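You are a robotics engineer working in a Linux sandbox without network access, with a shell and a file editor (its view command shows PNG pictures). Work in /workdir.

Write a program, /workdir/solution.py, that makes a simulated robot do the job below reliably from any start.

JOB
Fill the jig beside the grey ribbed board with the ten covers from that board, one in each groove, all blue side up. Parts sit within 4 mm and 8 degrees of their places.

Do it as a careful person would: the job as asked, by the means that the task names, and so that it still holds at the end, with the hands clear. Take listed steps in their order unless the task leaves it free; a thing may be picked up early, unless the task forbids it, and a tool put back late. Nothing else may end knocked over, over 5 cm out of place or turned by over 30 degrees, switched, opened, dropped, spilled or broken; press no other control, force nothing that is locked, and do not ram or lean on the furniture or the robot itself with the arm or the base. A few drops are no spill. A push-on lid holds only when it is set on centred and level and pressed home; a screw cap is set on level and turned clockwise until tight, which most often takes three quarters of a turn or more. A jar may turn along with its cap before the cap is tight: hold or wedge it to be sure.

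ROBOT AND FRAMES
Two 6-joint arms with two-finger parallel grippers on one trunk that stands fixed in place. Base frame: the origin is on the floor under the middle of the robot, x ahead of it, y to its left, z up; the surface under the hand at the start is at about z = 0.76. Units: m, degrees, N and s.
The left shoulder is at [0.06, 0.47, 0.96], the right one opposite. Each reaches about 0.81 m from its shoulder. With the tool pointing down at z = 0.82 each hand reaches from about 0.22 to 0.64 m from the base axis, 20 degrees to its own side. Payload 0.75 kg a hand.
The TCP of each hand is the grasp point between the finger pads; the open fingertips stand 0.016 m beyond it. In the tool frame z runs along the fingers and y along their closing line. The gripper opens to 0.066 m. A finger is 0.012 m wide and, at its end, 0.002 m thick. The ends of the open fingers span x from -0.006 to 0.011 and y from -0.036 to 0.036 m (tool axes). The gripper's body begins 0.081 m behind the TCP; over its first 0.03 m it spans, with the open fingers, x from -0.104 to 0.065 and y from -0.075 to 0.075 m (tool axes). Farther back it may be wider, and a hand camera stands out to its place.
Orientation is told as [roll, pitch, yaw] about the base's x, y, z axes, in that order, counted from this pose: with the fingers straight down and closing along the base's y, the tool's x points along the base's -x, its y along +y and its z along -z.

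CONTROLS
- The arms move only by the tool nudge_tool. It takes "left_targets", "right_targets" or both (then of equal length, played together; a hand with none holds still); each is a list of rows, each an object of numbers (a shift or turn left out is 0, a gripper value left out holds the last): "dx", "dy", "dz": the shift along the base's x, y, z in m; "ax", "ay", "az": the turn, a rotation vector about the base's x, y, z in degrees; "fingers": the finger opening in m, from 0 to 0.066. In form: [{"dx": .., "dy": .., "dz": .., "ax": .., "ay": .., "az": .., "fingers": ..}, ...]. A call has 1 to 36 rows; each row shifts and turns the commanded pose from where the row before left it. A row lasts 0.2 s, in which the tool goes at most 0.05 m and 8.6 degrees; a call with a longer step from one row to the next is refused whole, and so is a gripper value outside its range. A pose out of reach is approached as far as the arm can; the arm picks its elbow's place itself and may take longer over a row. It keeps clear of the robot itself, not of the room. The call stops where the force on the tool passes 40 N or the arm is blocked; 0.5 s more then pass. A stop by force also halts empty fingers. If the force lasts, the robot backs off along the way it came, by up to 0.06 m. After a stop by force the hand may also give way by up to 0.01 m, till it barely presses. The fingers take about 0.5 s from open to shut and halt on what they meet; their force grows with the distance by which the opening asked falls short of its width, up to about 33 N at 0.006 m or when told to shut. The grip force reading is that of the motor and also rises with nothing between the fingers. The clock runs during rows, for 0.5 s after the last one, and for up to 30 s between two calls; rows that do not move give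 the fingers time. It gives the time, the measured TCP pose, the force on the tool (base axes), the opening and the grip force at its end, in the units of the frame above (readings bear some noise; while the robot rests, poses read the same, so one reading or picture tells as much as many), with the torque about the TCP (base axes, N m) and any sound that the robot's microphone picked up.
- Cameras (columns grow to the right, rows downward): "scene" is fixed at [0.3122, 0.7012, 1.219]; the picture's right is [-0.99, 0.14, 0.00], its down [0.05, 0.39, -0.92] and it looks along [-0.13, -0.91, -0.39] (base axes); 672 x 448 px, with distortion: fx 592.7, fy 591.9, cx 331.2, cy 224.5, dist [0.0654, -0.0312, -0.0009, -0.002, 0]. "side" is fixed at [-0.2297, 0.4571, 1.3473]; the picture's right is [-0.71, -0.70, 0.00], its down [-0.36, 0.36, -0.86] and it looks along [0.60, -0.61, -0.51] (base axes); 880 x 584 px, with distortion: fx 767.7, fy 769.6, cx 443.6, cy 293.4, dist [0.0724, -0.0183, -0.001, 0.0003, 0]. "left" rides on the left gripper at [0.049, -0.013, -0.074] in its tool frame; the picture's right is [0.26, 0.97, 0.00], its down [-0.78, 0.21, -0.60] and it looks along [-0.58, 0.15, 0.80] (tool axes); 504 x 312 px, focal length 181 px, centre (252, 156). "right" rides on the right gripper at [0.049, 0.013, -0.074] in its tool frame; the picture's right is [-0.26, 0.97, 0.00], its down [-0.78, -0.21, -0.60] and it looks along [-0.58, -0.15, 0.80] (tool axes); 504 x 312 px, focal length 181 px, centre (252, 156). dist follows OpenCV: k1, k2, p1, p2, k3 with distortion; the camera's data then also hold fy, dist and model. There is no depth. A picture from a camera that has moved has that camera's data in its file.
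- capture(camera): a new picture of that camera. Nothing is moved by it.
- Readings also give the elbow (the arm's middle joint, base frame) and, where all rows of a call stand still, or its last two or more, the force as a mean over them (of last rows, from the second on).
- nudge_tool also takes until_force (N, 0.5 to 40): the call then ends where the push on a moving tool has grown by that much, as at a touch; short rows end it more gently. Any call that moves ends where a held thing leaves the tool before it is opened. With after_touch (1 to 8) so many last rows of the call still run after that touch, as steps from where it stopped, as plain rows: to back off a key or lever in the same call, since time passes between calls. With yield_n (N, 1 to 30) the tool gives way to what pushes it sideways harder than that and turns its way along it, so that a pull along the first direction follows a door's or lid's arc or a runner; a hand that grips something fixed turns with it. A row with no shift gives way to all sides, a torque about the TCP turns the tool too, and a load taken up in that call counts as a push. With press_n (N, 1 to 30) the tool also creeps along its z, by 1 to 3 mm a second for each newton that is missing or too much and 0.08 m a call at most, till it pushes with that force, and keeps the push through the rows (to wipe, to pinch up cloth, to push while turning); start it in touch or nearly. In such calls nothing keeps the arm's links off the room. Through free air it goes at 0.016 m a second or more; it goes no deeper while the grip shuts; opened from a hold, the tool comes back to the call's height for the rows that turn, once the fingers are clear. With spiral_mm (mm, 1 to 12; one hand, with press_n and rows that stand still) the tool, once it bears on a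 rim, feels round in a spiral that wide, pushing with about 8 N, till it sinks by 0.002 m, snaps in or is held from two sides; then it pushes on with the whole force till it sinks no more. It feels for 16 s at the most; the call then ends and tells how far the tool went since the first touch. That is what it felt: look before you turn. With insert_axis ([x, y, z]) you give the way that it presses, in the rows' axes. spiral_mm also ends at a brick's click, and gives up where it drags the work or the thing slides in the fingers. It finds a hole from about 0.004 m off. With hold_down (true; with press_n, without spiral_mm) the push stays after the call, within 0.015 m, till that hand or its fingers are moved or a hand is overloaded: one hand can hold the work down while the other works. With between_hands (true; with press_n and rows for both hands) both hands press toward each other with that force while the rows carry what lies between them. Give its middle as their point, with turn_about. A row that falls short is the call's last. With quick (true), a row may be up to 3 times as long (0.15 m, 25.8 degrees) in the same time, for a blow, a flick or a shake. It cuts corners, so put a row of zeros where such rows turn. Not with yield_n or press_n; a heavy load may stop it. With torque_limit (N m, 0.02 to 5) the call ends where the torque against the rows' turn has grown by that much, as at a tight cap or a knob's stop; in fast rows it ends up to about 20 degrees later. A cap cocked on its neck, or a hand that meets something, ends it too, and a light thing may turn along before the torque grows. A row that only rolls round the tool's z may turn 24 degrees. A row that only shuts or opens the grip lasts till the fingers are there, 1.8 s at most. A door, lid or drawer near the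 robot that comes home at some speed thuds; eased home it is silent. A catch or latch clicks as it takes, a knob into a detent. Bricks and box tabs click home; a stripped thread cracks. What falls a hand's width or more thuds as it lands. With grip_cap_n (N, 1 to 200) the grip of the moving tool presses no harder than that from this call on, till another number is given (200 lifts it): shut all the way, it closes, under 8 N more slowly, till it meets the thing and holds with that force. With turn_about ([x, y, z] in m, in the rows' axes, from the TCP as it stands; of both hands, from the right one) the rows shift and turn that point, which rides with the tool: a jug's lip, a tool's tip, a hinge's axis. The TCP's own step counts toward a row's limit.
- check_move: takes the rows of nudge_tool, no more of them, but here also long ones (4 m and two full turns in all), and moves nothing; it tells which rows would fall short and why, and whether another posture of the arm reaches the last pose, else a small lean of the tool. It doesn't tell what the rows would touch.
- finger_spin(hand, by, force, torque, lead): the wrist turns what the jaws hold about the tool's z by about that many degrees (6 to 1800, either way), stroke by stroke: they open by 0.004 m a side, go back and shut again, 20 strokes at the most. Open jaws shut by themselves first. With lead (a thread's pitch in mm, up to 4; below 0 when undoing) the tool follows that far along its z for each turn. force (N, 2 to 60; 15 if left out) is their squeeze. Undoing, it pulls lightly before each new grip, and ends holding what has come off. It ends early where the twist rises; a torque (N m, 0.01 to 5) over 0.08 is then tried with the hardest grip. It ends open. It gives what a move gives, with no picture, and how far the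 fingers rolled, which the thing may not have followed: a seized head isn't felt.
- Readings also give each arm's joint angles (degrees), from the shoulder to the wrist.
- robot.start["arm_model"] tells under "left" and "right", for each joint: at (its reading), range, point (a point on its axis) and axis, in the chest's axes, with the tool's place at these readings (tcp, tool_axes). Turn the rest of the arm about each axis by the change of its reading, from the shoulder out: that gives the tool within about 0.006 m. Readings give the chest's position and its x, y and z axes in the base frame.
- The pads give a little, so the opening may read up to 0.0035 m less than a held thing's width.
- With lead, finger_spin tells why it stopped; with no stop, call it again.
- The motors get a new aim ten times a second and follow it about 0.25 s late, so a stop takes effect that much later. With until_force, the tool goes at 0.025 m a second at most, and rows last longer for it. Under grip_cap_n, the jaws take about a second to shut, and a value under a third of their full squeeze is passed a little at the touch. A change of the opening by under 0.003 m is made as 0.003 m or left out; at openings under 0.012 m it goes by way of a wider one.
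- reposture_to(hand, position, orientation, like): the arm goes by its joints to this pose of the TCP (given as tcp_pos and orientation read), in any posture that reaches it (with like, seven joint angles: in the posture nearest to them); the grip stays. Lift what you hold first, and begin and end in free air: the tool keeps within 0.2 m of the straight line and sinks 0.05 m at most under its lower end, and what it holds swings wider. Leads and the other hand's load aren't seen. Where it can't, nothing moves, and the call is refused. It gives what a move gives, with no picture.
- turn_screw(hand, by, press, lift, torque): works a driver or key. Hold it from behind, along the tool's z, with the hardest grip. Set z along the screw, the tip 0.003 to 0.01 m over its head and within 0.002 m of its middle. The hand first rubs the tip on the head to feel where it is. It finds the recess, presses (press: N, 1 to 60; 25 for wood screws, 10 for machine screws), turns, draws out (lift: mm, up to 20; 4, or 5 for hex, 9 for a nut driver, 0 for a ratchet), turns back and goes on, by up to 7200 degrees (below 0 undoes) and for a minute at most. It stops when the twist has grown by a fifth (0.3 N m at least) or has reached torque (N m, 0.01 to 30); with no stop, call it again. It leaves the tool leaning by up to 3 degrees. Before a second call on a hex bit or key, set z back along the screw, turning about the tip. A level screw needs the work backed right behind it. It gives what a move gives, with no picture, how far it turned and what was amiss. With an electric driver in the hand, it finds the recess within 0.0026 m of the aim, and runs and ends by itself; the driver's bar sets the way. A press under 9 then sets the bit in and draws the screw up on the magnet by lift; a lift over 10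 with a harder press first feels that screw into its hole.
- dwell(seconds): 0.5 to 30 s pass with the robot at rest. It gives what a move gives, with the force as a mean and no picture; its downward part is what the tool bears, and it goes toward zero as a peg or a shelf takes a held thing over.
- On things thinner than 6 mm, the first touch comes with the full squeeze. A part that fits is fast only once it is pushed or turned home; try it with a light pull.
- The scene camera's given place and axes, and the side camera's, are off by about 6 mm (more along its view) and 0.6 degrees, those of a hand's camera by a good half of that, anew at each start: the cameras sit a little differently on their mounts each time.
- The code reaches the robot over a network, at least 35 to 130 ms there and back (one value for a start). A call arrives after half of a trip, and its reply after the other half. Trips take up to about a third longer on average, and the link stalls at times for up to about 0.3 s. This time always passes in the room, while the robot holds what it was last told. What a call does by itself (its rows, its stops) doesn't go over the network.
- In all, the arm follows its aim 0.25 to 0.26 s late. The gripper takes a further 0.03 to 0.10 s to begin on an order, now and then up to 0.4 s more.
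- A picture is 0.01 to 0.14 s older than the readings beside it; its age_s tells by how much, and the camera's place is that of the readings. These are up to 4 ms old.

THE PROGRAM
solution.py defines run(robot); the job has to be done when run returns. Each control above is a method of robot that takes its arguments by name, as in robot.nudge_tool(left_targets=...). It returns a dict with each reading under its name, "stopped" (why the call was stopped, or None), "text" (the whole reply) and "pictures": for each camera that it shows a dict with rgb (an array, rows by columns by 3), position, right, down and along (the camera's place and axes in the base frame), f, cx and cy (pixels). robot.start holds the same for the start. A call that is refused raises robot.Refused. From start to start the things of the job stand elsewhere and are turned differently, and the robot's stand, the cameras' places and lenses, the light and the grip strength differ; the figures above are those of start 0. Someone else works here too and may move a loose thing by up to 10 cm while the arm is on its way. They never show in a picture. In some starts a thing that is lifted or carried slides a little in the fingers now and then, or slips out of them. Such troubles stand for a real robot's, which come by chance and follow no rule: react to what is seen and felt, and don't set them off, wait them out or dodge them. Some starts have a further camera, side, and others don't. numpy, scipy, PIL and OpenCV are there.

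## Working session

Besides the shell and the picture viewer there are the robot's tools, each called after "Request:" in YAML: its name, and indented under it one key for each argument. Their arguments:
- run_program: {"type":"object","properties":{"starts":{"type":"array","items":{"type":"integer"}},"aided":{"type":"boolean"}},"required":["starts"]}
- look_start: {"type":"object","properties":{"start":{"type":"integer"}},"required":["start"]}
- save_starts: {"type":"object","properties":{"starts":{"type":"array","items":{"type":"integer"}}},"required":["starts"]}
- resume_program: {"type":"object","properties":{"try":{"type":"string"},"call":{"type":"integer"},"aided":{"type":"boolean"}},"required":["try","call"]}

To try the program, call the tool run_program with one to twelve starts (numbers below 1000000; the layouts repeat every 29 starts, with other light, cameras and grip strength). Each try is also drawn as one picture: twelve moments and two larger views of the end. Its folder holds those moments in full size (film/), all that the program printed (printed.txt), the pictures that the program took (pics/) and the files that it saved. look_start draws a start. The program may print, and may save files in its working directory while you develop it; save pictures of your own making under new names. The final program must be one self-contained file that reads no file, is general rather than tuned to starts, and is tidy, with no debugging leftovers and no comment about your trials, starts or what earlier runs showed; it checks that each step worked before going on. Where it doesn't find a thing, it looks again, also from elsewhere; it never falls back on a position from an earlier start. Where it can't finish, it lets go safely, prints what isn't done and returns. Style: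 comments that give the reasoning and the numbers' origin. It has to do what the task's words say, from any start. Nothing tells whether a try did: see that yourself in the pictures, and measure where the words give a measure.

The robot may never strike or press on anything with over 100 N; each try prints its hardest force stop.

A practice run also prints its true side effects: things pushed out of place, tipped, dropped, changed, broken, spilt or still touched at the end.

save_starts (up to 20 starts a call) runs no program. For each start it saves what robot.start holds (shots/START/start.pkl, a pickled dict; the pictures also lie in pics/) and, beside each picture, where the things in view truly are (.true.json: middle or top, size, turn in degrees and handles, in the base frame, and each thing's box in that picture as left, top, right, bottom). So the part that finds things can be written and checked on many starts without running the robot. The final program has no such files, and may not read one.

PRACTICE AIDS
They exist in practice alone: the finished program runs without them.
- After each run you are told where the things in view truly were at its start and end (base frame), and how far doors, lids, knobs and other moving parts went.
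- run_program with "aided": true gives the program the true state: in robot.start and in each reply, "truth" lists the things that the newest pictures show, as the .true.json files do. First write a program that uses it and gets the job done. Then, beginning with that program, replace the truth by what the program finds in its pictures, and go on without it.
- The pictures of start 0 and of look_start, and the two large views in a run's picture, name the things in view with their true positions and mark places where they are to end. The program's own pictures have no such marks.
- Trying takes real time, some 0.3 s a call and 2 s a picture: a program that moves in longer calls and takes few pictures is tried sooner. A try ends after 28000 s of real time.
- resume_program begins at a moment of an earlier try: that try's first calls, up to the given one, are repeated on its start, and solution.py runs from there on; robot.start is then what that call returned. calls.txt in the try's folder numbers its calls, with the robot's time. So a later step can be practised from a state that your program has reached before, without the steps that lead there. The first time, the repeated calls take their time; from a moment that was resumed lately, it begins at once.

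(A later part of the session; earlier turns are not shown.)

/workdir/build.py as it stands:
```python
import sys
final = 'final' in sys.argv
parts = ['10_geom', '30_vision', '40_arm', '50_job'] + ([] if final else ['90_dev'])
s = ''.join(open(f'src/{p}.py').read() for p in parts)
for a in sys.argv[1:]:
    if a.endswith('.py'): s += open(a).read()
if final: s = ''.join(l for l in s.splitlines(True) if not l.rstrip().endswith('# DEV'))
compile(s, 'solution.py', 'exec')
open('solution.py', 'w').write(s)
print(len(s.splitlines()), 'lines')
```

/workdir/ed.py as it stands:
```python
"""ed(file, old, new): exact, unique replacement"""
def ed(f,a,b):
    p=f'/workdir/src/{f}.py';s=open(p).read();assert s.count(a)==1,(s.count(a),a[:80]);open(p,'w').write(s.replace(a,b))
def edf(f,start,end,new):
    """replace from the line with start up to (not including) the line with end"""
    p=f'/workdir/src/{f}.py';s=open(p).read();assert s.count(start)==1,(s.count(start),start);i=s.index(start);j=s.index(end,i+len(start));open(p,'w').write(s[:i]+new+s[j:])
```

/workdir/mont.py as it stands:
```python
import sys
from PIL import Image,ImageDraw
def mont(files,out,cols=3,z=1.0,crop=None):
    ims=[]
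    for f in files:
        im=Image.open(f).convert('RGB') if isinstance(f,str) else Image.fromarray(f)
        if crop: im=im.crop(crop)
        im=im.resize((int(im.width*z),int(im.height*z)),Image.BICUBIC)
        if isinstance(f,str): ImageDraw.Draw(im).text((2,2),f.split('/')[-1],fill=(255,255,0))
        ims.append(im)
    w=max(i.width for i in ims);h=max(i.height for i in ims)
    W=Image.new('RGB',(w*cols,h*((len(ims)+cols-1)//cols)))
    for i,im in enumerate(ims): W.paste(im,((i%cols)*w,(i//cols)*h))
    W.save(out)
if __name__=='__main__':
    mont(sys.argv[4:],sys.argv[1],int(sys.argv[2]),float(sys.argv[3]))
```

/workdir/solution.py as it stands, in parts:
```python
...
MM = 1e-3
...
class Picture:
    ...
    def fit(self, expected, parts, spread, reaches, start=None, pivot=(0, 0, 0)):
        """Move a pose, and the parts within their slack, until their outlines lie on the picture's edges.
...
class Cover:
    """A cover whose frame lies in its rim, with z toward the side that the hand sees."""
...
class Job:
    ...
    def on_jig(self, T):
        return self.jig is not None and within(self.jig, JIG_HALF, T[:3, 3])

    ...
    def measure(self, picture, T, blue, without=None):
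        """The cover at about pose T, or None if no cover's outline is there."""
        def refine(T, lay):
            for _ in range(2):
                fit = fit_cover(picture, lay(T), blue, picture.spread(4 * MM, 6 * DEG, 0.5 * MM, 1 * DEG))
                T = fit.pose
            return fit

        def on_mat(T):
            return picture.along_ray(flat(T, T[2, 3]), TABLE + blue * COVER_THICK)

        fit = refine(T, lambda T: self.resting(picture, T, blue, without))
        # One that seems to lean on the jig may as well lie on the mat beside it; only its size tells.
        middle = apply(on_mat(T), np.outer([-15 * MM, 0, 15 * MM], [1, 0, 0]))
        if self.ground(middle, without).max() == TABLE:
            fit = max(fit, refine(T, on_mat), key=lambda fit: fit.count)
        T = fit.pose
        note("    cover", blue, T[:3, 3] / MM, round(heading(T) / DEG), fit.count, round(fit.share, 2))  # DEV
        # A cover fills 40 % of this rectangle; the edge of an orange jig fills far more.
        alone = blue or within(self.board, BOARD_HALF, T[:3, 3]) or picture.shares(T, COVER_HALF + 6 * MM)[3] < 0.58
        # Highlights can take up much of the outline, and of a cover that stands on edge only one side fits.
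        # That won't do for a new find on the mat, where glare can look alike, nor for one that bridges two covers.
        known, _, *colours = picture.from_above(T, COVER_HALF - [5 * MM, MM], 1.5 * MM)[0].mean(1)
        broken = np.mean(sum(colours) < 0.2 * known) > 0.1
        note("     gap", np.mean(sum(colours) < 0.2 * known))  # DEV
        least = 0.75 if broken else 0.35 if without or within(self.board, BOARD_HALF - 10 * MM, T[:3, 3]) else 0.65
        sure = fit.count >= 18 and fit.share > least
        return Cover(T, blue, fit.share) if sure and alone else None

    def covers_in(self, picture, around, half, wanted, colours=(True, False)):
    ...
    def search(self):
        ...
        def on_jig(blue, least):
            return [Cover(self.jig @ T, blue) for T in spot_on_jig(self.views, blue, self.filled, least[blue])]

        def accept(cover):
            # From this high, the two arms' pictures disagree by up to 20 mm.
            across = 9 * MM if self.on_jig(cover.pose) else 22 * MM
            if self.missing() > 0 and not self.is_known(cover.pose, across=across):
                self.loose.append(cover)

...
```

```bash
cd /workdir && grep -v "^$" runs/043_start109/printed.txt | grep -v "band\|roll \|gap\|settle\|level\|   jig\|board\|away\|miss" | awk '/cover (True|False)/{ if ($NF<0.6) next } {print}' | cut -c1-130 | sed -n '/lost its cover/,/\[260\]/p' | awk '{printf "%s | ", $0} /picture/{printf "\n"}' | sed 's/  */ /g' | cut -c1-420
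```

```text
Setback: the left hand has lost its cover. | [96] picture 27 right | 
[98] picture 28 right | 
[100] picture 29 right | 
[100] filled [0 0 0 0 0 0 0 1 1 1] askew [] rolls [ 0. 0. 0. 0. 0. 0. 0. -0.2 -2.7 -2.9] | [103] picture 30 left | 
[103] cover True [413.9 128.1 775.9] -94 58 1.0 | [103] cover True [490.7 117.8 775.9] -102 58 1.0 | [103] cover True [482.8 41.1 776. ] -100 58 1.0 | [103] cover False [367.7 53.4 771. ] -94 58 1.0 | [103] cover False [453.5 124.3 770.8] -97 58 1.0 | [103] cover False [451.4 124.8 775.5] -97 58 1.0 | [106] picture 31 right | 
[108] picture 32 right | 
[110] picture 33 right | 
[110] cover True [490. 35.1 780.7] -104 58 1.0 | [110] cover True [501. 110. 780.9] -105 58 1.0 | [110] cover True [500.9 109.8 781.1] -105 58 1.0 | [110] cover False [465.1 120. 775.7] -99 58 1.0 | [110] cover False [465. 120. 775.7] -99 58 1.0 | [112] picture 34 right | 
[114] picture 35 right | 
[116] picture 36 right | 
[119] picture 37 left | 
[119] cover True [412.5 130.6 780.7] -94 57 0.98 | [119] cover True [487.3 120.5 780.7] -102 58 1.0 | [119] cover True [479.2 45.7 780.9] -101 52 0.98 | [119] cover False [366.7 57. 775.8] -94 50 0.98 | [119] cover False [450.8 126.4 775.6] -97 57 0.98 | [119] cover False [563.6 296. 760. ] -2 32 0.68 | [122] picture 38 right | 
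[125] picture 39 left | 
[125] cover True [408.8 126.4 780.5] -94 57 0.98 | [125] cover True [484.8 116.4 780.7] -102 58 1.0 | [125] cover True [480.9 38.2 776. ] -101 57 0.98 | [125] cover True [475.9 41.9 780.8] -101 57 0.98 | [125] cover True [484.7 116.3 780.7] -102 58 1.0 | [125] cover False [363.5 53.4 775.8] -95 58 1.0 | [125] cover False [448.4 122.5 775.3] -97 57 0.98 | [125] cover False [448.3 122.6 775.4] -97 57 0.98 | [125] cover
[129] picture 41 left | 
[129] stock 7 3 [(False, array([478., -55., 776.])), (False, array([464., -57., 776.]))] | [129] choose right False [478.1 -55.4 776. ] -33 lean -5 effort -326 | [132] picture 42 right | 
[132] on jig [] | Setback: a cover isn't where it was. | [139] picture 43 right | 
[141] picture 44 right | 
[143] picture 45 right | 
[143] filled [0 0 0 0 0 0 0 1 1 1] askew [] rolls [ 0. 0. 0. 0. 0. 0. 0. -0.3 -2.6 -2.6] | [146] picture 46 left | 
[146] cover True [413.8 128.4 775.9] -94 58 1.0 | [146] cover True [490.5 118.3 775.9] -102 58 1.0 | [146] cover True [482.4 41.9 776. ] -100 58 1.0 | [146] cover False [367.5 53.9 771. ] -95 58 1.0 | [146] cover False [453.2 124.6 770.8] -97 58 1.0 | [146] cover False [451.1 125.3 775.5] -97 58 1.0 | [146] cover False [366.8 55.7 775.8] -95 58 1.0 | [149] picture 47 right | 
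[151] picture 48 right | 
[154] picture 49 left | 
[154] cover True [414.3 129.1 780.7] -94 57 0.98 | [154] cover True [489.1 118.6 780.7] -102 55 0.95 | [154] cover True [481.3 43.9 780.8] -101 58 1.0 | [154] cover False [368.7 56.1 775.7] -94 57 0.98 | [154] cover False [452.5 125.2 775.5] -97 58 1.0 | [157] picture 50 right | 
[160] picture 51 left | 
[160] cover True [411.8 125.2 780.6] -95 48 0.96 | [160] cover True [479. 41.2 780.9] -101 50 0.93 | [160] cover True [479. 41.2 780.9] -101 51 0.94 | [160] cover False [366.6 52.7 775.7] -95 58 1.0 | [160] cover False [366.6 52.9 775.7] -94 58 1.0 | [163] picture 52 right | 
[166] picture 53 left | 
[166] cover True [411. 131.8 780.6] -94 41 0.98 | [166] cover True [485.5 121.7 780.9] -102 39 0.98 | [166] cover False [365.3 58.1 775.8] -95 58 1.0 | [169] picture 54 right | 
[172] picture 55 left | 
[172] cover True [407.9 127.8 780.4] -94 58 1.0 | [172] cover True [483.4 117.4 780.7] -102 58 1.0 | [172] cover True [479.7 38.1 775.9] -100 58 1.0 | [172] cover True [475. 42.7 780.7] -100 57 0.98 | [172] cover True [483.5 117.5 780.6] -101 58 1.0 | [172] cover False [362.5 53.9 776.1] -95 39 0.98 | [172] cover False [447.2 123.3 775.4] -97 58 1.0 | [172] cover False [447.2 123.3 775.4] -97 58 1.0 | [172] cover Fal
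[174] cover False [541.4 319.3 761.5] -92 45 0.78 | [174] cover False [545.2 463.9 759.4] -6 25 0.93 | [174] stock 7 3 [(False, array([476., -55., 776.])), (False, array([545., 464., 759.]))] | [174] choose left False [476.4 -55.2 776. ] 147 lean 30 effort -358 | [177] picture 57 left | 
[177] on jig (array([ 3.2, -67.8, 0. ]), 14) | [181] shut 0.0131 [ 2.6 -0.8 -0.7] | [183] picture 58 left | 
[183] held [ 0.6 0. 1.2 -0.1 1.9 0.3] tip in cover [ 6.5 -0. 1.9] 25 0.76 [0.6 0.2 0.9 1. 2.9 0.4] | [183] put left [326.9 54.4 771. ] | [187] picture 59 left | 
[187] held [ 0.3 0. 1.1 -0. 1.5 0.4] tip in cover [ 6.8 -0.1 2. ] 32 0.94 [0.7 0.2 0.9 1. 2.8 0.4] | [187] put left [404.5 46.3 771. ] | [189] picture 60 left | 
[189] held [ 0.6 -0. 1.5 -0. 2.2 0.4] tip in cover [ 6.4 -0. 1.7] 32 0.94 [0.6 0.2 0.8 1. 2.7 0.4] | [189] put left [383. -30. 760.] | [191] picture 61 left | 
[191] held [ 0.9 -0.2 1.5 -0.1 3.3 0.3] tip in cover [6.1 0.2 1.7] 32 0.94 [0.6 0.2 0.9 1. 2.6 0.4] | [198] picture 62 right | 
[200] picture 63 right | 
[202] picture 64 right | 
[202] filled [0 0 0 0 0 0 0 1 1 1] askew [] rolls [ 0. 0. 0. 0. 0. 0. 0. -0.1 -2.1 -1.9] | [205] picture 65 left | 
[205] cover True [413.3 127.7 775.9] -94 55 0.95 | [205] cover True [490. 117.7 775.9] -102 58 1.0 | [205] cover True [482. 41.3 776. ] -100 58 1.0 | [205] cover True [479.3 43.4 780.9] -101 58 1.0 | [205] cover False [367.1 53.8 770.9] -95 54 0.98 | [205] cover False [452.8 123.9 770.8] -97 58 1.0 | [205] cover False [450.8 124.5 775.4] -97 58 1.0 | [205] cover False [366.3 55.4 775.8] -95 54 1.0 | [208] picture 66 
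[208] cover True [490.3 32.5 780.8] -104 56 0.97 | [208] cover True [425.8 120.5 781. ] -97 57 0.98 | [208] cover True [500.9 107.7 780.9] -105 57 0.98 | [208] cover True [501.4 108.2 780.4] -105 57 0.98 | [208] cover True [490.3 32.4 780.7] -104 55 0.95 | [208] cover False [378.3 50.8 775.4] -97 58 1.0 | [208] cover False [465.4 117.8 775.5] -100 58 1.0 | [208] cover False [465.4 117.8 775.5] -99 58 1.0 | [208] cove
[210] cover True [425. 123.6 780.9] -97 44 0.98 | [210] cover True [488. 34.7 780.9] -103 58 1.0 | [210] cover True [499.4 110. 780.9] -105 58 1.0 | [210] cover False [463.7 120.1 775.7] -100 58 1.0 | [210] cover False [377. 54.3 775.9] -98 16 0.89 | [210] cover False [463.7 120.1 775.7] -100 58 1.0 | [210] cover False [387.2 -27. 765.2] -92 58 1.0 | [212] picture 68 right | 
[214] picture 69 right | 
[216] picture 70 right | 
[216] cover False [396.9 -35.6 765.1] -91 58 1.0 | [219] picture 71 left | 
[219] cover True [411.6 128.9 780.6] -94 57 0.98 | [219] cover True [486.7 118.6 780.7] -102 58 1.0 | [219] cover True [478.6 44.2 780.8] -100 58 1.0 | [219] cover True [478.6 44.2 780.8] -100 57 0.98 | [219] cover True [488.1 126.3 781. ] -103 42 0.72 | [219] cover False [450.5 124.8 775.5] -97 57 0.98 | [219] cover False [450.5 124.9 775.4] -97 58 1.0 | [219] cover False [565. 294. 760.] -2 33 0.67 | [221] picture 
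[221] cover True [412.4 124.1 776.1] -95 42 0.98 | [221] cover True [481.7 35.7 775.9] -101 57 0.98 | [221] cover True [475.7 39.3 780.8] -100 58 1.0 | [221] cover True [408. 126.8 781. ] -95 43 1.0 | [221] cover False [363.6 51.5 775.6] -94 58 1.0 | [221] cover False [363.6 51.5 775.6] -94 58 1.0 | [221] cover False [449.2 121.4 773.5] -103 30 1.0 | [221] cover False [447.3 121.8 775.6] -95 30 1.0 | [224] picture 73
[226] picture 74 right | 
[229] picture 75 left | 
[231] picture 76 left | 
[231] stock 6 3 [(False, array([392., -29., 760.]))] | [231] choose left True [414.8 121.7 775.9] -94 lean -30 effort 41 | [233] picture 77 left | 
[233] cover True [414.3 130. 775.9] -94 55 0.98 | [235] shut 0.0126 [2. 0.2 0.1] | [237] picture 78 left | 
[237] held [ 0.9 -0. -1.2 -0.1 -1.6 -0.1] tip in cover [ 6.4 0. -2.1] 23 0.77 [0.7 0.2 0.7 0.9 0.7 0.4] | [237] fill left 0 1 | [239] picture 79 left | 
[239] held [ 0.1 -0.2 -0.5 -0. -0.3 0. ] tip in cover [ 7.3 0.2 -2.7] 27 0.9 [0.7 0.2 0.7 0.9 0.6 0.4] | [241] picture 80 left | 
[241] held [ 1. -0. -1.3 -0.2 -1.7 -0. ] tip in cover [ 6.3 0. -2.1] 25 0.76 [0.8 0.2 0.7 1. 0.7 0.4] | [244] picture 81 left | 
[244] held [-0.3 -0.3 -0.3 -0.1 -0.4 -0.1] tip in cover [ 7.7 0.3 -2.9] 24 0.77 [0.7 0.2 0.7 1. 0.7 0.4] | [247] picture 82 left | 
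[247] choose right True [483. 42.3 776. ] -100 lean 30 effort 46 | [250] picture 83 right | 
[250] cover True [484.8 46.2 775.9] -102 49 1.0 | [253] shut 0.0126 [-1.3 -0.1 0.3] | [255] picture 84 right | 
[255] held [ 0.8 -0.1 0. -0. 2.2 0.8] tip in cover [ 9.3 0. -2.7] 34 0.92 [0.5 0.2 0.8 1. 2.6 0.4] | [255] fill right 6 1 | [257] picture 85 right | 
[257] held [-0.4 0.3 -0.9 0. -0.1 0.4] tip in cover [10.3 -0.4 -2.1] 26 0.72 [0.7 0.2 0.9 1. 2.8 0.4] | [259] picture 86 right | 
[259] held [ 0.1 0.2 -1.3 -0. -2.1 0.4] tip in cover [ 9.8 -0.2 -2. ] 31 0.89 [0.5 0.2 0.9 1. 2.5 0.4] | [262] picture 87 right | 
[262] choose left True [492.6 123.1 775.9] -103 lean -30 effort 49 | [265] picture 88 left | 
[265] cover True [492. 121.7 776. ] -101 58 1.0 | [267] shut 0.0124 [-0.2 0.3 -0.3] | [269] picture 89 left | 
[269] held [ 1.3 -0.1 -1.3 -0.1 -1.7 0.1] tip in cover [ 7.8 0.1 -0.6] 24 0.71 [0.7 0.2 0.7 0.9 0.7 0.4] | [269] fill left 1 1 | [271] picture 90 left | 
[271] held [ 1.3 -0.2 -1.2 0.1 -1.6 0.2] tip in cover [ 7.8 0.2 -0.7] 20 0.59 [1. 0.2 0.9 1. 1.1 0.4] | [273] picture 91 left | 
[273] held [ 0.4 -0.5 -0.6 -0.2 -1. 0.3] tip in cover [ 8.6 0.4 -1.2] 23 0.68 [0.8 0.2 0.7 1. 0.8 0.4] | [276] picture 92 left | 
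[276] choose left False [368.4 56. 770.9] 86 lean 0 effort 108 | [278] picture 93 left | 
[278] cover False [369.3 51.2 771. ] 85 58 1.0 | [281] shut 0.0124 [-0.2 -0.3 0.3] | [283] picture 94 left | 
[283] held [ 0.3 -0.1 -0.7 0. -1.1 0.1] tip in cover [ 8.8 0.1 -3.8] 31 0.94 [0.2 0.2 0.8 1. 1.7 0.4] | [283] turn over left | [286] picture 95 left | 
[286] held [ 0.1 -0.5 -0.7 0. 0. 0. ] tip in cover [ 9.1 0.5 -3.6] 29 0.88 [0.2 0.2 0.7 1. 1.6 0.4] | [290] picture 96 right | 
[290] face [ 3.8 -7.5 -5.2 0.7 -0.3 -4.6] 54 0.93 [0.5 0.4 2.7 2.9 3.1 0.6] | [292] picture 97 right | 
[292] face [-0.7 2.5 -1.5 0.9 -0.7 0.4] 55 0.95 [0.3 0.2 1.4 2.6 1.9 0.4] | [299] picture 98 right | 
[299] held [-0.2 -0.3 -2. 0.2 -2.2 0.2] tip in cover [ 9.3 0.3 -8.6] 31 1.0 [0.2 0.2 0.9 1. 1.4 0.4] | [299] put right [ 443. -210. 760.] | [301] picture 99 right | 
[301] held [-0.5 0.4 -0.6 -0. -0.1 -0.2] tip in cover [ 9.9 -0.4 -9.7] 31 0.94 [0.3 0.2 0.9 1. 1.3 0.4] | [305] choose right True [ 443. -210. 765.] -90 lean 0 effort 8 | [307] picture 100 right | 
[307] cover True [ 443.6 -209.5 765.7] -90 58 1.0 | [309] felt 3.0 1.00206722806373 | [312] picture 101 right | 
[312] cover True [ 443.6 -209.3 765.2] -90 58 1.0 | [315] shut 0.0122 [-0.5 -0.5 1.1] | [317] picture 102 right | 
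[317] held [ 1.2 -0.1 -0.1 0.1 -0.2 0.3] tip in cover [ 8.3 0. -4.3] 31 0.97 [0.3 0.2 0.8 1. 1.4 0.4] | [317] fill right 5 1 | [319] picture 103 right | 
[319] held [ 1.5 -0. -1.2 0.1 -3.1 0.1] tip in cover [ 7.8 -0. -3.7] 26 0.81 [0.2 0.2 0.8 1. 1.5 0.5] | [321] picture 104 right | 
[321] held [ 1.2 0.1 -0.2 0.1 -0.4 0.2] tip in cover [ 8.3 -0.1 -4.3] 31 0.94 [0.3 0.2 0.8 1. 1.4 0.4] | [323] picture 105 right | 
[323] held [ 1.2 0. -0.4 0.1 -0.7 0.1] tip in cover [ 8.3 -0.1 -4.1] 31 0.91 [0.3 0.2 0.8 1. 1.4 0.4] | [326] picture 106 right | 
[326] choose left False [455.3 121.3 770.8] 82 lean 0 effort 109 | [329] picture 107 left | 
[329] cover False [453.8 125. 771.1] 83 58 1.0 | [332] shut 0.0124 [ 0.4 -0.4 -0.3] | [334] picture 108 left | 
[334] held [-0.1 0. -0.1 0. 0.2 -0.6] tip in cover [ 5.7 0. -3.6] 30 0.94 [0.2 0.2 0.8 1. 1.6 0.4] | [334] turn over left | Setback: the cover has rolled on edge in the left hand. | [342] put left [367.2 56.4 771. ] | [345] picture 109 left | 
[354] picture 110 right | 
[356] picture 111 right | 
[358] picture 112 right | 
[358] filled [1 1 0 0 0 1 1 1 1 1] askew [] rolls [-1.7 -2.5 0. 0. 0. -0.8 -2.1 -1.4 -2.3 -2.5] | [361] picture 113 left | 
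[361] cover True [377.8 60.9 775.8] -95 57 0.98 | [363] picture 114 left | 
[363] cover True [378. 57.6 780.4] -95 58 1.0 | [363] cover False [381.7 -32.5 760.2] -89 57 0.98 | [366] picture 115 right | 
[366] cover True [387.9 53.4 780.7] -98 57 0.98 | [366] cover False [394.3 -27.8 760.1] -91 57 0.98 | [368] picture 116 right | 
[368] cover False [391.2 -23.5 760.1] -91 57 0.98 | [371] picture 117 left | 
[371] cover True [375.2 59.8 780.5] -95 55 0.95 | [373] picture 118 left | 
[373] cover True [378.8 63.2 780.2] -95 56 0.97 | [376] picture 119 right | 
[376] cover True [386.2 -43.2 770.1] -87 21 0.64 | [376] cover False [404.3 -28.5 760. ] 88 46 0.96 | [376] stock 3 7 [(False, array([382., -33., 760.])), (False, array([404., -29., 760.]))] | [376] choose right True [378.2 62.1 775.8] -95 lean 20 effort 30 | [379] picture 120 right | 
[379] cover True [379.5 62.7 775.9] -97 56 0.97 | [383] shut 0.0124 [ 0.4 -0. -0.4] | [385] picture 121 right | 
[385] held [-0.6 0.2 -0.3 -0. 2.6 0.1] tip in cover [ 9.4 -0.2 -1.2] 35 0.95 [0.4 0.2 0.8 1. 2.6 0.5] | [385] fill right 4 1 | [387] picture 122 right | 
[387] held [-0.6 0.4 -1.1 0.1 -1. 0.2] tip in cover [ 9.3 -0.4 -0.9] 23 0.64 [0.6 0.2 1. 1. 3.3 0.5] | [389] picture 123 right | 
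[389] held [-0.7 0.4 -0.1 -0. 2.7 0.2] tip in cover [ 9.5 -0.4 -1.4] 26 0.72 [0.4 0.2 0.8 1. 2.7 0.5] | [393] picture 124 right | 
[393] held [-0.5 0.4 0. -0. 1.7 0. ] tip in cover [ 9.3 -0.4 -1.6] 34 0.94 [0.4 0.2 0.8 1. 2.6 0.4] | [396] picture 125 right | 
[396] choose left False [381.7 -32.5 760.2] 91 lean 10 effort 122 | [400] picture 126 left | 
[400] cover False [384.1 -32. 765.8] 91 51 0.88 | [402] felt 3.0 -0.7828620245512452 | [405] picture 127 left | 
[405] cover False [383.3 -32.7 760.4] 91 40 0.74 | [407] shut 0.0128 [ 0.6 -0.1 0.5] | [409] picture 128 left | 
[409] held [ 0.2 -0.2 1.9 -0. 3.7 0.3] tip in cover [ 8.2 0.2 -0.9] 22 0.67 [0.2 0.2 1.1 1. 2.7 0.5] | [409] turn over left | [412] picture 129 left | 
[412] held [-0.3 -0.3 1. -0. 2.7 0.2] tip in cover [ 8.7 0.3 -0.2] 25 0.74 [0.2 0.2 1.1 1. 2.8 0.4] | [416] picture 130 right | 
[416] face [ 3.7 -1.5 1.1 0. 0.1 0.1] 9 0.16 [0.6 2.6 7. 3. 3.9 5.9] | Setback: the cover isn't to be seen in the other hand. | [423] put left [363. -30. 760.] | [426] picture 131 left | 
[426] held [-0.2 -0.1 1.8 -0. 3.6 0.3] tip in cover [ 8.5 0.1 -0.8] 20 0.61 [0.2 0.2 1.1 1. 2.7 0.5] | [433] picture 132 right | 
[435] picture 133 right | 
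[437] picture 134 right | 
[437] filled [1 1 0 0 1 1 1 1 1 1] askew [] rolls [-1.6 -2.6 0. 0. -0.8 -2.2 -2.3 -2. -2.6 -2.1] | [440] picture 135 left | 
[442] picture 136 left | 
[442] cover False [362.2 -30.9 760.1] -90 57 0.98 | [444] picture 137 left | 
[444] cover False [359.5 -30.4 765.1] -89 58 1.0 | [446] picture 138 left | 
[446] cover False [359.9 -27.4 765.1] 88 25 0.96 | [449] picture 139 right | 
[449] cover False [378.2 -26.6 760.1] -91 58 1.0 | [451] picture 140 right | 
[451] cover False [375.8 -20.2 760. ] -92 48 0.91 | [454] picture 141 left | 
[456] picture 142 left | 
[459] picture 143 right | 
[461] picture 144 right | 
[464] picture 145 left | 
[466] picture 146 left | 
[466] stock 1 8 [(False, array([362., -31., 760.]))] | [466] choose left False [362.2 -30.9 760.1] 90 lean 5 effort 119 | [469] picture 147 left | 
[469] cover False [363.3 -30.5 765.8] 90 52 0.9 | [471] felt 3.0 -0.2990744700226422 | [474] picture 148 left | 
[474] cover False [363. -28.6 760.9] 90 52 0.9 | [476] shut 0.0124 [-0.3 0.7 -0.7] | [478] picture 149 left | 
[478] held [-2.2 0.1 2.4 -0.1 5.5 0.3] tip in cover [11.7 -0.1 -0.7] 24 0.67 [0.2 0.2 1.1 1. 2.7 0.4] | [478] turn over left | [481] picture 150 left | 
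[481] held [ 0.2 -0.1 0.4 -0. -0.5 0.4] tip in cover [11.5 -0.1 -1.3] 21 0.62 [0.2 0.2 1. 1. 2.5 0.5] | [485] picture 151 right | 
[485] face [ 5.4 1.6 -5.4 0.1 -0.4 -5.1] 48 0.83 [0.5 0.2 2.8 2.9 3. 0.4] | [487] picture 152 right | 
[487] face [-0.6 1.6 -1.3 0.3 -0.3 0. ] 44 0.76 [0.3 0.2 1.5 2.8 1.9 0.3] | [494] picture 153 right | 
[494] held [ 0.4 -0.3 -2.7 0.2 -6. 0.3] tip in cover [ 8.4 0.2 -8.2] 29 0.94 [0.2 0.2 0.9 1. 1.7 0.5] | [494] put right [383. -30. 760.] | [496] picture 154 right | 
[496] held [-0.3 0.5 0.3 -0.1 0. -0.3] tip in cover [ 8.6 -0.3 -8.5] 30 1.0 [0.2 0.2 1. 1. 1.8 0.5] | [499] choose right True [383. -30. 765.] -90 lean 0 effort 10 | [501] picture 155 right | 
[501] cover True [382.5 -30.1 765.4] -90 58 1.0 | [504] shut 0.0124 [ 0.7 -0.6 -0.3] | [506] picture 156 right | 
[506] held [-0.4 0.2 1.4 -0.2 2. -0.1] tip in cover [ 8.8 -0.1 -4.1] 33 0.94 [0.3 0.2 0.9 1. 1.6 0.4] | [506] fill right 3 1 | [508] picture 157 right | 
[508] held [ 0.6 0.2 1.5 -0.2 4.7 -0.3] tip in cover [ 8.1 -0.1 -3.9] 24 0.73 [0.4 0.2 0.9 1. 1.6 0.5] | [511] picture 158 right | 
[511] held [-1.1 0.3 -0.1 -0. -1.5 0.1] tip in cover [ 9.1 -0.4 -4. ] 34 0.97 [0.3 0.2 0.8 1. 1.4 0.4] | [514] picture 159 right | 
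[521] picture 160 right | 
[523] picture 161 right | 
[525] picture 162 right | 
[525] filled [1 1 0 1 1 1 1 1 1 1] askew [] rolls [-1.8 -2.5 0. 0.3 1.2 -2.3 -2.3 -2.1 -2.7 -2.4] | [528] picture 163 left | 
[531] picture 164 right | 
[531] cover True [362.4 -23.9 765. ] -92 58 1.0 | [531] stock 1 9 [(True, array([362., -24., 765.]))] | [531] choose right True [362.4 -23.9 765. ] -92 lean 0 effort 12 | [534] picture 165 right | 
[534] cover True [359.9 -26.3 764.8] -91 58 1.0 | [536] felt 3.0 -1.8114788404720583 | [537] felt 6.0 -1.9165956733337985 | [540] picture 166 right | 
[540] cover True [359.8 -26.6 765.3] -91 58 1.0 | [543] shut 0.0122 [-0. 0.5 0.2] | [545] picture 167 right | 
[545] held [ 0.3 0.1 -0.3 0. -1.1 -0.3] tip in cover [ 8.7 -0.1 -3.3] 33 0.97 [0.2 0.2 0.8 1. 1.4 0.4] | [545] fill right 2 1 | [547] picture 168 right | 
[547] held [ 0.6 0.2 -1.4 0.1 -4. -0.2] tip in cover [ 8.3 -0.2 -2.7] 30 0.88 [0.2 0.2 0.8 1. 1.6 0.5] | [549] picture 169 right | 
[549] held [-0.5 -0. 0.6 0. 1.7 0.1] tip in cover [ 8.8 -0.2 -3. ] 33 0.97 [0.2 0.2 0.8 1. 1.5 0.4] | [552] picture 170 right | 
[552] press 0 False | [555] picture 171 right | 
[557] picture 172 right | 
[560] pressed [-0.4 0.9 -0.3] 8.6 | [561] press 1 False | [563] picture 173 right | 
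[565] picture 174 right | 
[568] pressed [-0.4 -0.1 -0.3] 7.4 | [569] press 2 False | [571] picture 175 right | 
[573] picture 176 right | 
[576] pressed [-0.5 -0.6 0.1] 8.6 | [577] press 3 False | [579] picture 177 right | 
[581] picture 178 right | 
[584] pressed [ 0. -0.2 0. ] 7.0 | [585] press 4 False | [587] picture 179 right | 
[589] picture 180 right | 
[591] pressed [ 0.4 -0.3 0.2] 8.3 | [592] press 5 False | [594] picture 181 right | 
[596] picture 182 right | 
[598] pressed [-1. -0.6 -0.1] 8.6 | [599] press 6 False | [601] picture 183 right | 
[603] picture 184 right | 
[607] pressed [-0.2 -1. -0.1] 7.0 | [608] press 7 False | [610] picture 185 right | 
[612] picture 186 right | 
[615] pressed [ 0.2 -0.7 -0. ] 8.3 | [616] press 8 False | [618] picture 187 right | 
[620] picture 188 right | 
[623] pressed [-0.4 -0.8 -0.2] 8.5 | [624] press 9 False | [626] picture 189 right | 
[628] picture 190 right | 
[631] pressed [-0.5 -1.1 -0.1] 7.0 | [635] picture 191 right | 
[637] picture 192 right | 
[639] picture 193 right | 
[639] filled [1 1 1 1 1 1 1 1 1 1] askew [] rolls [-2. -2. 3.1 -1.6 4.1 -2.4 -2.8 -2.5 -2.8 -2.4] | All ten covers lie in the jig, blue side up. | cpu 84.386413699 | 
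```

```bash
cd /workdir && python3 - <<'E'
from ed import *
ed('50_job','''        return Cover(T, blue, fit.share) if sure and alone else None
''','''        return Cover(T, blue, min(fit.share, fit.count / 40)) if sure and alone else None   # a whole outline has 58
''')
ed('50_job','''            # From this high, the two arms' pictures disagree by up to 20 mm.
            across = 9 * MM if self.on_jig(cover.pose) else 22 * MM
''','''            # From this high, the two arms' pictures disagree by up to 23 mm.
            across = 9 * MM if self.on_jig(cover.pose) else 25 * MM
''')
E
python3 build.py final; awk 'length>120' solution.py; grep -n "note(\|trace(\|DEV" solution.py; python3 -m pyflakes solution.py 2>&1 | head; cp -r src src_044
```

```text
1748 lines
python3.13: No module named pyflakes
```

Request:
run_program:
  starts: [111,112,113,114,115]

```text
start 111: the program ran to its end; ended at 773 s after 330 calls; force stops 0; side effects: none; picture: runs/044_start111/film.png
truly, at the start (base frame, m): grooved jig number eight middle [0.417, -0.123, 0.768], turned -83.0 degrees; moulded cover middle [0.255, 0.11, 0.773], turned -71.0 degrees; moulded cover middle [0.274, 0.038, 0.773], turned -70.0 degrees; moulded cover middle [0.292, 0.12, 0.773], turned -77.0 degrees; moulded cover middle [0.312, 0.046, 0.773], turned -74.0 degrees; moulded cover middle [0.329, 0.132, 0.773], turned -73.0 degrees; moulded cover middle [0.35, 0.055, 0.773], turned -70.0 degrees; moulded cover middle [0.367, 0.142, 0.773], turned -76.0 degrees; moulded cover middle [0.388, 0.066, 0.773], turned -68.0 degrees; moulded cover middle [0.405, 0.15, 0.773], turned -81.0 degrees; moulded cover middle [0.425, 0.075, 0.773], turned -80.0 degrees; ribbed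 board middle [0.34, 0.094, 0.765], turned -75.0 degrees; hand roller middle [0.51, 0.062, 0.772], turned -90.0 degrees; roller wheel middle [0.51, 0.0, 0.775], turned to 0.4 degrees (shut 0.0, open 360.0); plastic cover middle [0.498, 0.28, 0.776], turned -90.0 degrees; plastic cover middle [0.513, 0.281, 0.776], turned -90.0 degrees
truly, at the end (base frame, m): grooved jig number eight middle [0.417, -0.123, 0.768], turned -83.0 degrees; moulded cover middle [0.38, -0.129, 0.776], turned -83.0 degrees; moulded cover middle [0.351, -0.132, 0.776], turned -83.0 degrees; moulded cover middle [0.395, -0.124, 0.776], turned -84.0 degrees; moulded cover middle [0.484, -0.116, 0.776], turned 97.0 degrees; moulded cover middle [0.424, -0.122, 0.776], turned -84.0 degrees; moulded cover middle [0.366, -0.129, 0.776], turned -84.0 degrees; moulded cover middle [0.469, -0.117, 0.776], turned -84.0 degrees; moulded cover middle [0.41, -0.123, 0.776], turned -84.0 degrees; moulded cover middle [0.454, -0.119, 0.776], turned 96.0 degrees; moulded cover middle [0.439, -0.121, 0.776], turned -84.0 degrees; plastic cover middle [0.499, 0.444, 0.776], turned -94.0 degrees; press lever middle [0.609, -0.22, 1.078], turned to -0.0 degrees (shut 0.0, open 80.0); plastic cover middle [0.513, 0.442, 0.776], turned -94.0 degrees; plastic cover middle [0.498, 0.28, 0.776], turned -90.0 degrees; plastic cover middle [0.513, 0.281, 0.776], turned -90.0 degrees
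truly, parts that move: roller wheel turns from 0 (shut) to 360 (open) degrees: 0.4 at the start, 0.4 to 0.4 on the way, 0.4 at the end; press lever turns from 0 (shut) to 80 (open) degrees: -0 at the start, -0 to -0 on the way, -0 at the end; clear key slides from 0 (shut) to 2 (open) mm: -0 at the start, -0 to -0 on the way, -0 at the end; press ram slides from 0 (shut) to 28 (open) mm: 0 at the start, 0 to 0 on the way, 0 at the end; plus-one key slides from 0 (shut) to 2 (open) mm: -0 at the start, -0 to -0 on the way, -0 at the end
All ten covers lie in the jig, blue side up.

start 112: the program ran to its end; ended at 1052 s after 415 calls; force stops 0; side effects: none; picture: runs/044_start112/film.png
truly, at the start (base frame, m): grooved jig number eight middle [0.4, -0.105, 0.768], turned -103.0 degrees; moulded cover middle [0.256, 0.119, 0.773], turned -74.0 degrees; moulded cover middle [0.271, 0.046, 0.773], turned -74.0 degrees; moulded cover middle [0.294, 0.128, 0.773], turned -80.0 degrees; moulded cover middle [0.309, 0.053, 0.773], turned -77.0 degrees; moulded cover middle [0.332, 0.138, 0.773], turned -76.0 degrees; moulded cover middle [0.348, 0.06, 0.773], turned -73.0 degrees; moulded cover middle [0.37, 0.146, 0.773], turned -79.0 degrees; moulded cover middle [0.386, 0.068, 0.773], turned -72.0 degrees; moulded cover middle [0.408, 0.151, 0.773], turned -84.0 degrees; moulded cover middle [0.424, 0.075, 0.773], turned -83.0 degrees; press lever middle [0.609, -0.22, 1.078], turned to -0.0 degrees (shut 0.0, open 80.0); press ram middle [0.62, -0.18, 0.875], slid to 0.0 (shut 0.0, open 0.028); roller wheel middle [0.51, 0.0, 0.775], turned to 0.4 degrees (shut 0.0, open 360.0); ribbed board middle [0.34, 0.099, 0.765], turned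 -78.0 degrees; hand roller middle [0.51, 0.062, 0.772], turned -90.0 degrees
truly, at the end (base frame, m): grooved jig number eight middle [0.4, -0.105, 0.768], turned -103.0 degrees; moulded cover middle [0.364, -0.097, 0.776], turned -102.0 degrees; moulded cover middle [0.335, -0.09, 0.776], turned -103.0 degrees; moulded cover middle [0.379, -0.099, 0.776], turned -102.0 degrees; moulded cover middle [0.465, -0.12, 0.776], turned 78.0 degrees; moulded cover middle [0.421, -0.11, 0.776], turned -103.0 degrees; moulded cover middle [0.35, -0.093, 0.776], turned -102.0 degrees; moulded cover middle [0.451, -0.118, 0.776], turned -103.0 degrees; moulded cover middle [0.393, -0.102, 0.776], turned -103.0 degrees; moulded cover middle [0.436, -0.113, 0.776], turned 77.0 degrees; moulded cover middle [0.407, -0.105, 0.776], turned -102.0 degrees; plastic cover middle [0.499, 0.444, 0.776], turned -94.0 degrees; plastic cover middle [0.513, 0.442, 0.776], turned -94.0 degrees; plastic cover middle [0.498, 0.28, 0.776], turned -90.0 degrees; press lever middle [0.609, -0.22, 1.078], turned to -0.0 degrees (shut 0.0, open 80.0); plastic cover middle [0.513, 0.281, 0.776], turned -90.0 degrees
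truly, parts that move: press lever turns from 0 (shut) to 80 (open) degrees: -0 at the start, -0 to -0 on the way, -0 at the end; press ram slides from 0 (shut) to 28 (open) mm: 0 at the start, 0 to 0 on the way, 0 at the end; roller wheel turns from 0 (shut) to 360 (open) degrees: 0.4 at the start, 0.4 to 0.4 on the way, 0.4 at the end; clear key slides from 0 (shut) to 2 (open) mm: -0 at the start, -0 to -0 on the way, -0 at the end; plus-one key slides from 0 (shut) to 2 (open) mm: -0 at the start, -0 to -0 on the way, -0 at the end
Setback: a cover may not lie level in its groove.
All ten covers lie in the jig, blue side up.

start 113: the program ran to its end; ended at 1025 s after 388 calls; force stops 0; side effects: none; picture: runs/044_start113/film.png
truly, at the start (base frame, m): grooved jig number eight middle [0.334, -0.105, 0.768], turned -35.0 degrees; moulded cover middle [0.281, 0.139, 0.773], turned -94.0 degrees; moulded cover middle [0.27, 0.065, 0.773], turned -94.0 degrees; moulded cover middle [0.319, 0.134, 0.773], turned -100.0 degrees; moulded cover middle [0.308, 0.058, 0.773], turned -97.0 degrees; moulded cover middle [0.358, 0.13, 0.773], turned -97.0 degrees; moulded cover middle [0.347, 0.052, 0.773], turned -93.0 degrees; moulded cover middle [0.397, 0.125, 0.773], turned -99.0 degrees; moulded cover middle [0.385, 0.047, 0.773], turned -92.0 degrees; moulded cover middle [0.435, 0.117, 0.773], turned -104.0 degrees; moulded cover middle [0.424, 0.04, 0.773], turned -103.0 degrees; ribbed board middle [0.352, 0.091, 0.765], turned -98.0 degrees; press lever middle [0.609, -0.17, 1.078], turned to -0.0 degrees (shut 0.0, open 80.0); hand roller middle [0.51, 0.112, 0.772], turned -90.0 degrees; roller wheel middle [0.51, 0.05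, 0.775], turned to 0.4 degrees (shut 0.0, open 360.0); press ram middle [0.62, -0.13, 0.875], slid to 0.0 (shut 0.0, open 0.028)
truly, at the end (base frame, m): grooved jig number eight middle [0.334, -0.105, 0.768], turned -35.0 degrees; moulded cover middle [0.373, -0.051, 0.776], turned -35.0 degrees; moulded cover middle [0.295, -0.159, 0.776], turned -36.0 degrees; moulded cover middle [0.364, -0.062, 0.776], turned -35.0 degrees; moulded cover middle [0.33, -0.111, 0.776], turned -35.0 degrees; moulded cover middle [0.356, -0.075, 0.776], turned -35.0 degrees; moulded cover middle [0.306, -0.148, 0.776], turned -35.0 degrees; moulded cover middle [0.338, -0.099, 0.776], turned -35.0 degrees; moulded cover middle [0.313, -0.135, 0.776], turned 145.0 degrees; moulded cover middle [0.347, -0.087, 0.776], turned -35.0 degrees; moulded cover middle [0.321, -0.123, 0.776], turned 145.0 degrees; plastic cover middle [0.498, 0.33, 0.776], turned -90.0 degrees; press lever middle [0.609, -0.17, 1.078], turned to -0.0 degrees (shut 0.0, open 80.0); grooved jig number 6 middle [0.565, 0.33, 0.768], turned -90.0 degrees; ribbed board middle [0.352, 0.092, 0.765], turned -99.0 degrees; hand roller middle [0.51, 0.112, 0.772], turned -90.0 degrees
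truly, parts that move: press lever turns from 0 (shut) to 80 (open) degrees: -0 at the start, -0 to -0 on the way, -0 at the end; roller wheel turns from 0 (shut) to 360 (open) degrees: 0.4 at the start, 0.4 to 0.4 on the way, 0.4 at the end; press ram slides from 0 (shut) to 28 (open) mm: 0 at the start, 0 to 0 on the way, 0 at the end; clear key slides from 0 (shut) to 2 (open) mm: -0 at the start, -0 to -0 on the way, -0 at the end
Setback: a cover may not lie level in its groove.
All ten covers lie in the jig, blue side up.

start 114: the program ran to its end; ended at 981 s after 390 calls; force stops 0; side effects: none; picture: runs/044_start114/film.png
truly, at the start (base frame, m): grooved jig number eight middle [0.442, -0.091, 0.768], turned -81.0 degrees; moulded cover middle [0.292, 0.124, 0.773], turned -84.0 degrees; moulded cover middle [0.295, 0.049, 0.773], turned -84.0 degrees; moulded cover middle [0.331, 0.126, 0.773], turned -90.0 degrees; moulded cover middle [0.334, 0.049, 0.773], turned -87.0 degrees; moulded cover middle [0.37, 0.129, 0.773], turned -86.0 degrees; moulded cover middle [0.373, 0.05, 0.773], turned -83.0 degrees; moulded cover middle [0.409, 0.13, 0.773], turned -89.0 degrees; moulded cover middle [0.412, 0.051, 0.773], turned -81.0 degrees; moulded cover middle [0.448, 0.129, 0.773], turned -94.0 degrees; moulded cover middle [0.451, 0.052, 0.773], turned -93.0 degrees; press lever middle [0.659, -0.22, 1.078], turned to -0.0 degrees (shut 0.0, open 80.0); press ram middle [0.67, -0.18, 0.875], slid to 0.0 (shut 0.0, open 0.028); roller wheel middle [0.56, 0.0, 0.775], turned to 0.4 degrees (shut 0.0, open 360.0); ribbed board middle [0.371, 0.09, 0.765], turned -88.0 degrees; hand roller middle [0.56, 0.063, 0.772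], turned -90.0 degrees
truly, at the end (base frame, m): grooved jig number eight middle [0.442, -0.091, 0.768], turned -81.0 degrees; moulded cover middle [0.405, -0.097, 0.776], turned -81.0 degrees; moulded cover middle [0.376, -0.102, 0.776], turned -81.0 degrees; moulded cover middle [0.435, -0.092, 0.776], turned -80.0 degrees; moulded cover middle [0.507, -0.081, 0.776], turned -80.0 degrees; moulded cover middle [0.464, -0.087, 0.776], turned -81.0 degrees; moulded cover middle [0.391, -0.101, 0.776], turned -81.0 degrees; moulded cover middle [0.493, -0.082, 0.776], turned -81.0 degrees; moulded cover middle [0.42, -0.095, 0.776], turned -80.0 degrees; moulded cover middle [0.479, -0.085, 0.776], turned -81.0 degrees; moulded cover middle [0.449, -0.088, 0.776], turned -81.0 degrees; plastic cover middle [0.549, 0.444, 0.776], turned -94.0 degrees; plastic cover middle [0.563, 0.442, 0.776], turned -94.0 degrees; plastic cover middle [0.548, 0.28, 0.776], turned -90.0 degrees; plastic cover middle [0.563, 0.281, 0.776], turned -90.0 degrees; plastic cover middle [0.578, 0.441, 0.776], turned -94.0 degrees
truly, parts that move: press lever turns from 0 (shut) to 80 (open) degrees: -0 at the start, -0 to -0 on the way, -0 at the end; press ram slides from 0 (shut) to 28 (open) mm: 0 at the start, 0 to 0 on the way, 0 at the end; roller wheel turns from 0 (shut) to 360 (open) degrees: 0.4 at the start, 0.4 to 0.4 on the way, 0.4 at the end; clear key slides from 0 (shut) to 2 (open) mm: -0 at the start, -0 to -0 on the way, -0 at the end
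Setback: a cover may not lie level in its groove.
All ten covers lie in the jig, blue side up.

start 115: the program ran to its end; ended at 1061 s after 424 calls; force stops 0; side effects: none; picture: runs/044_start115/film.png
truly, at the start (base frame, m): grooved jig number eight middle [0.409, -0.12, 0.768], turned -147.0 degrees; moulded cover middle [0.314, 0.164, 0.773], turned -95.0 degrees; moulded cover middle [0.302, 0.09, 0.773], turned -95.0 degrees; moulded cover middle [0.353, 0.158, 0.773], turned -101.0 degrees; moulded cover middle [0.341, 0.082, 0.773], turned -98.0 degrees; moulded cover middle [0.392, 0.154, 0.773], turned -97.0 degrees; moulded cover middle [0.379, 0.075, 0.773], turned -94.0 degrees; moulded cover middle [0.43, 0.148, 0.773], turned -100.0 degrees; moulded cover middle [0.418, 0.07, 0.773], turned -92.0 degrees; moulded cover middle [0.468, 0.139, 0.773], turned -105.0 degrees; moulded cover middle [0.456, 0.063, 0.773], turned -104.0 degrees; ribbed board middle [0.385, 0.115, 0.765], turned -99.0 degrees; press lever middle [0.659, -0.17, 1.078], turned to -0.0 degrees (shut 0.0, open 80.0); hand roller middle [0.56, 0.112, 0.772], turned -90.0 degrees; roller wheel middle [0.56, 0.05, 0.775], turned to 0.4 degrees (shut 0.0, open 360.0); press ram middle [0.67, -0.13, 0.875], slid to 0.0 (shut 0.0, open 0.028)
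truly, at the end (base frame, m): grooved jig number eight middle [0.409, -0.12, 0.768], turned -147.0 degrees; moulded cover middle [0.437, -0.164, 0.776], turned -147.0 degrees; moulded cover middle [0.374, -0.063, 0.776], turned -148.0 degrees; moulded cover middle [0.431, -0.15, 0.776], turned 32.0 degrees; moulded cover middle [0.406, -0.113, 0.776], turned 33.0 degrees; moulded cover middle [0.421, -0.138, 0.776], turned 33.0 degrees; moulded cover middle [0.383, -0.075, 0.776], turned -147.0 degrees; moulded cover middle [0.397, -0.102, 0.776], turned 33.0 degrees; moulded cover middle [0.388, -0.089, 0.776], turned -148.0 degrees; moulded cover middle [0.413, -0.126, 0.776], turned 33.0 degrees; moulded cover middle [0.444, -0.176, 0.776], turned -148.0 degrees; plastic cover middle [0.548, 0.33, 0.776], turned -90.0 degrees; plastic cover middle [0.563, 0.331, 0.776], turned -90.0 degrees; plastic cover middle [0.549, 0.494, 0.776], turned -94.0 degrees; plastic cover middle [0.578, 0.33, 0.776], turned -90.0 degrees; plastic cover middle [0.563, 0.492, 0.776], turned -94.0 degrees
truly, parts that move: press lever turns from 0 (shut) to 80 (open) degrees: -0 at the start, -0 to -0 on the way, -0 at the end; roller wheel turns from 0 (shut) to 360 (open) degrees: 0.4 at the start, 0.4 to 0.4 on the way, 0.4 at the end; press ram slides from 0 (shut) to 28 (open) mm: 0 at the start, 0 to 0 on the way, 0 at the end; clear key slides from 0 (shut) to 2 (open) mm: -0 at the start, -0 to -0 on the way, -0 at the end; plus-one key slides from 0 (shut) to 2 (open) mm: -0 at the start, -0 to -0 on the way, -0 at the end
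All ten covers lie in the jig, blue side up.
```

```bash
cd /workdir; ls runs/044_start111 runs/044_start111/film; cat > fin.py <<'E'
import sys,glob,cv2
from mont import mont
ims=[]
for run in sys.argv[1:]:
    pics=[f for f in sorted(glob.glob(f'runs/{run}/pics/*.png'),key=lambda f:int(f.split('/')[-1].split('_')[0]))]
    i=cv2.imread(pics[-2])[:230,:,::-1].copy(); cv2.putText(i,run,(3,220),0,.6,(255,255,0),2); ims.append(i)
mont(ims,'v/pv.png',cols=3,z=1)
E
python3 fin.py 044_start11{1,2,3,4,5} 043_start109
```

```text
runs/044_start111:
calls.txt
film
film.png
pics
printed.txt
solution.py

runs/044_start111/film:
00_0s.png
01_28s.png
02_56s.png
03_102s.png
04_131s.png
05_178s.png
06_225s.png
07_281s.png
08_356s.png
09_498s.png
10_626s.png
11_773s.png
```

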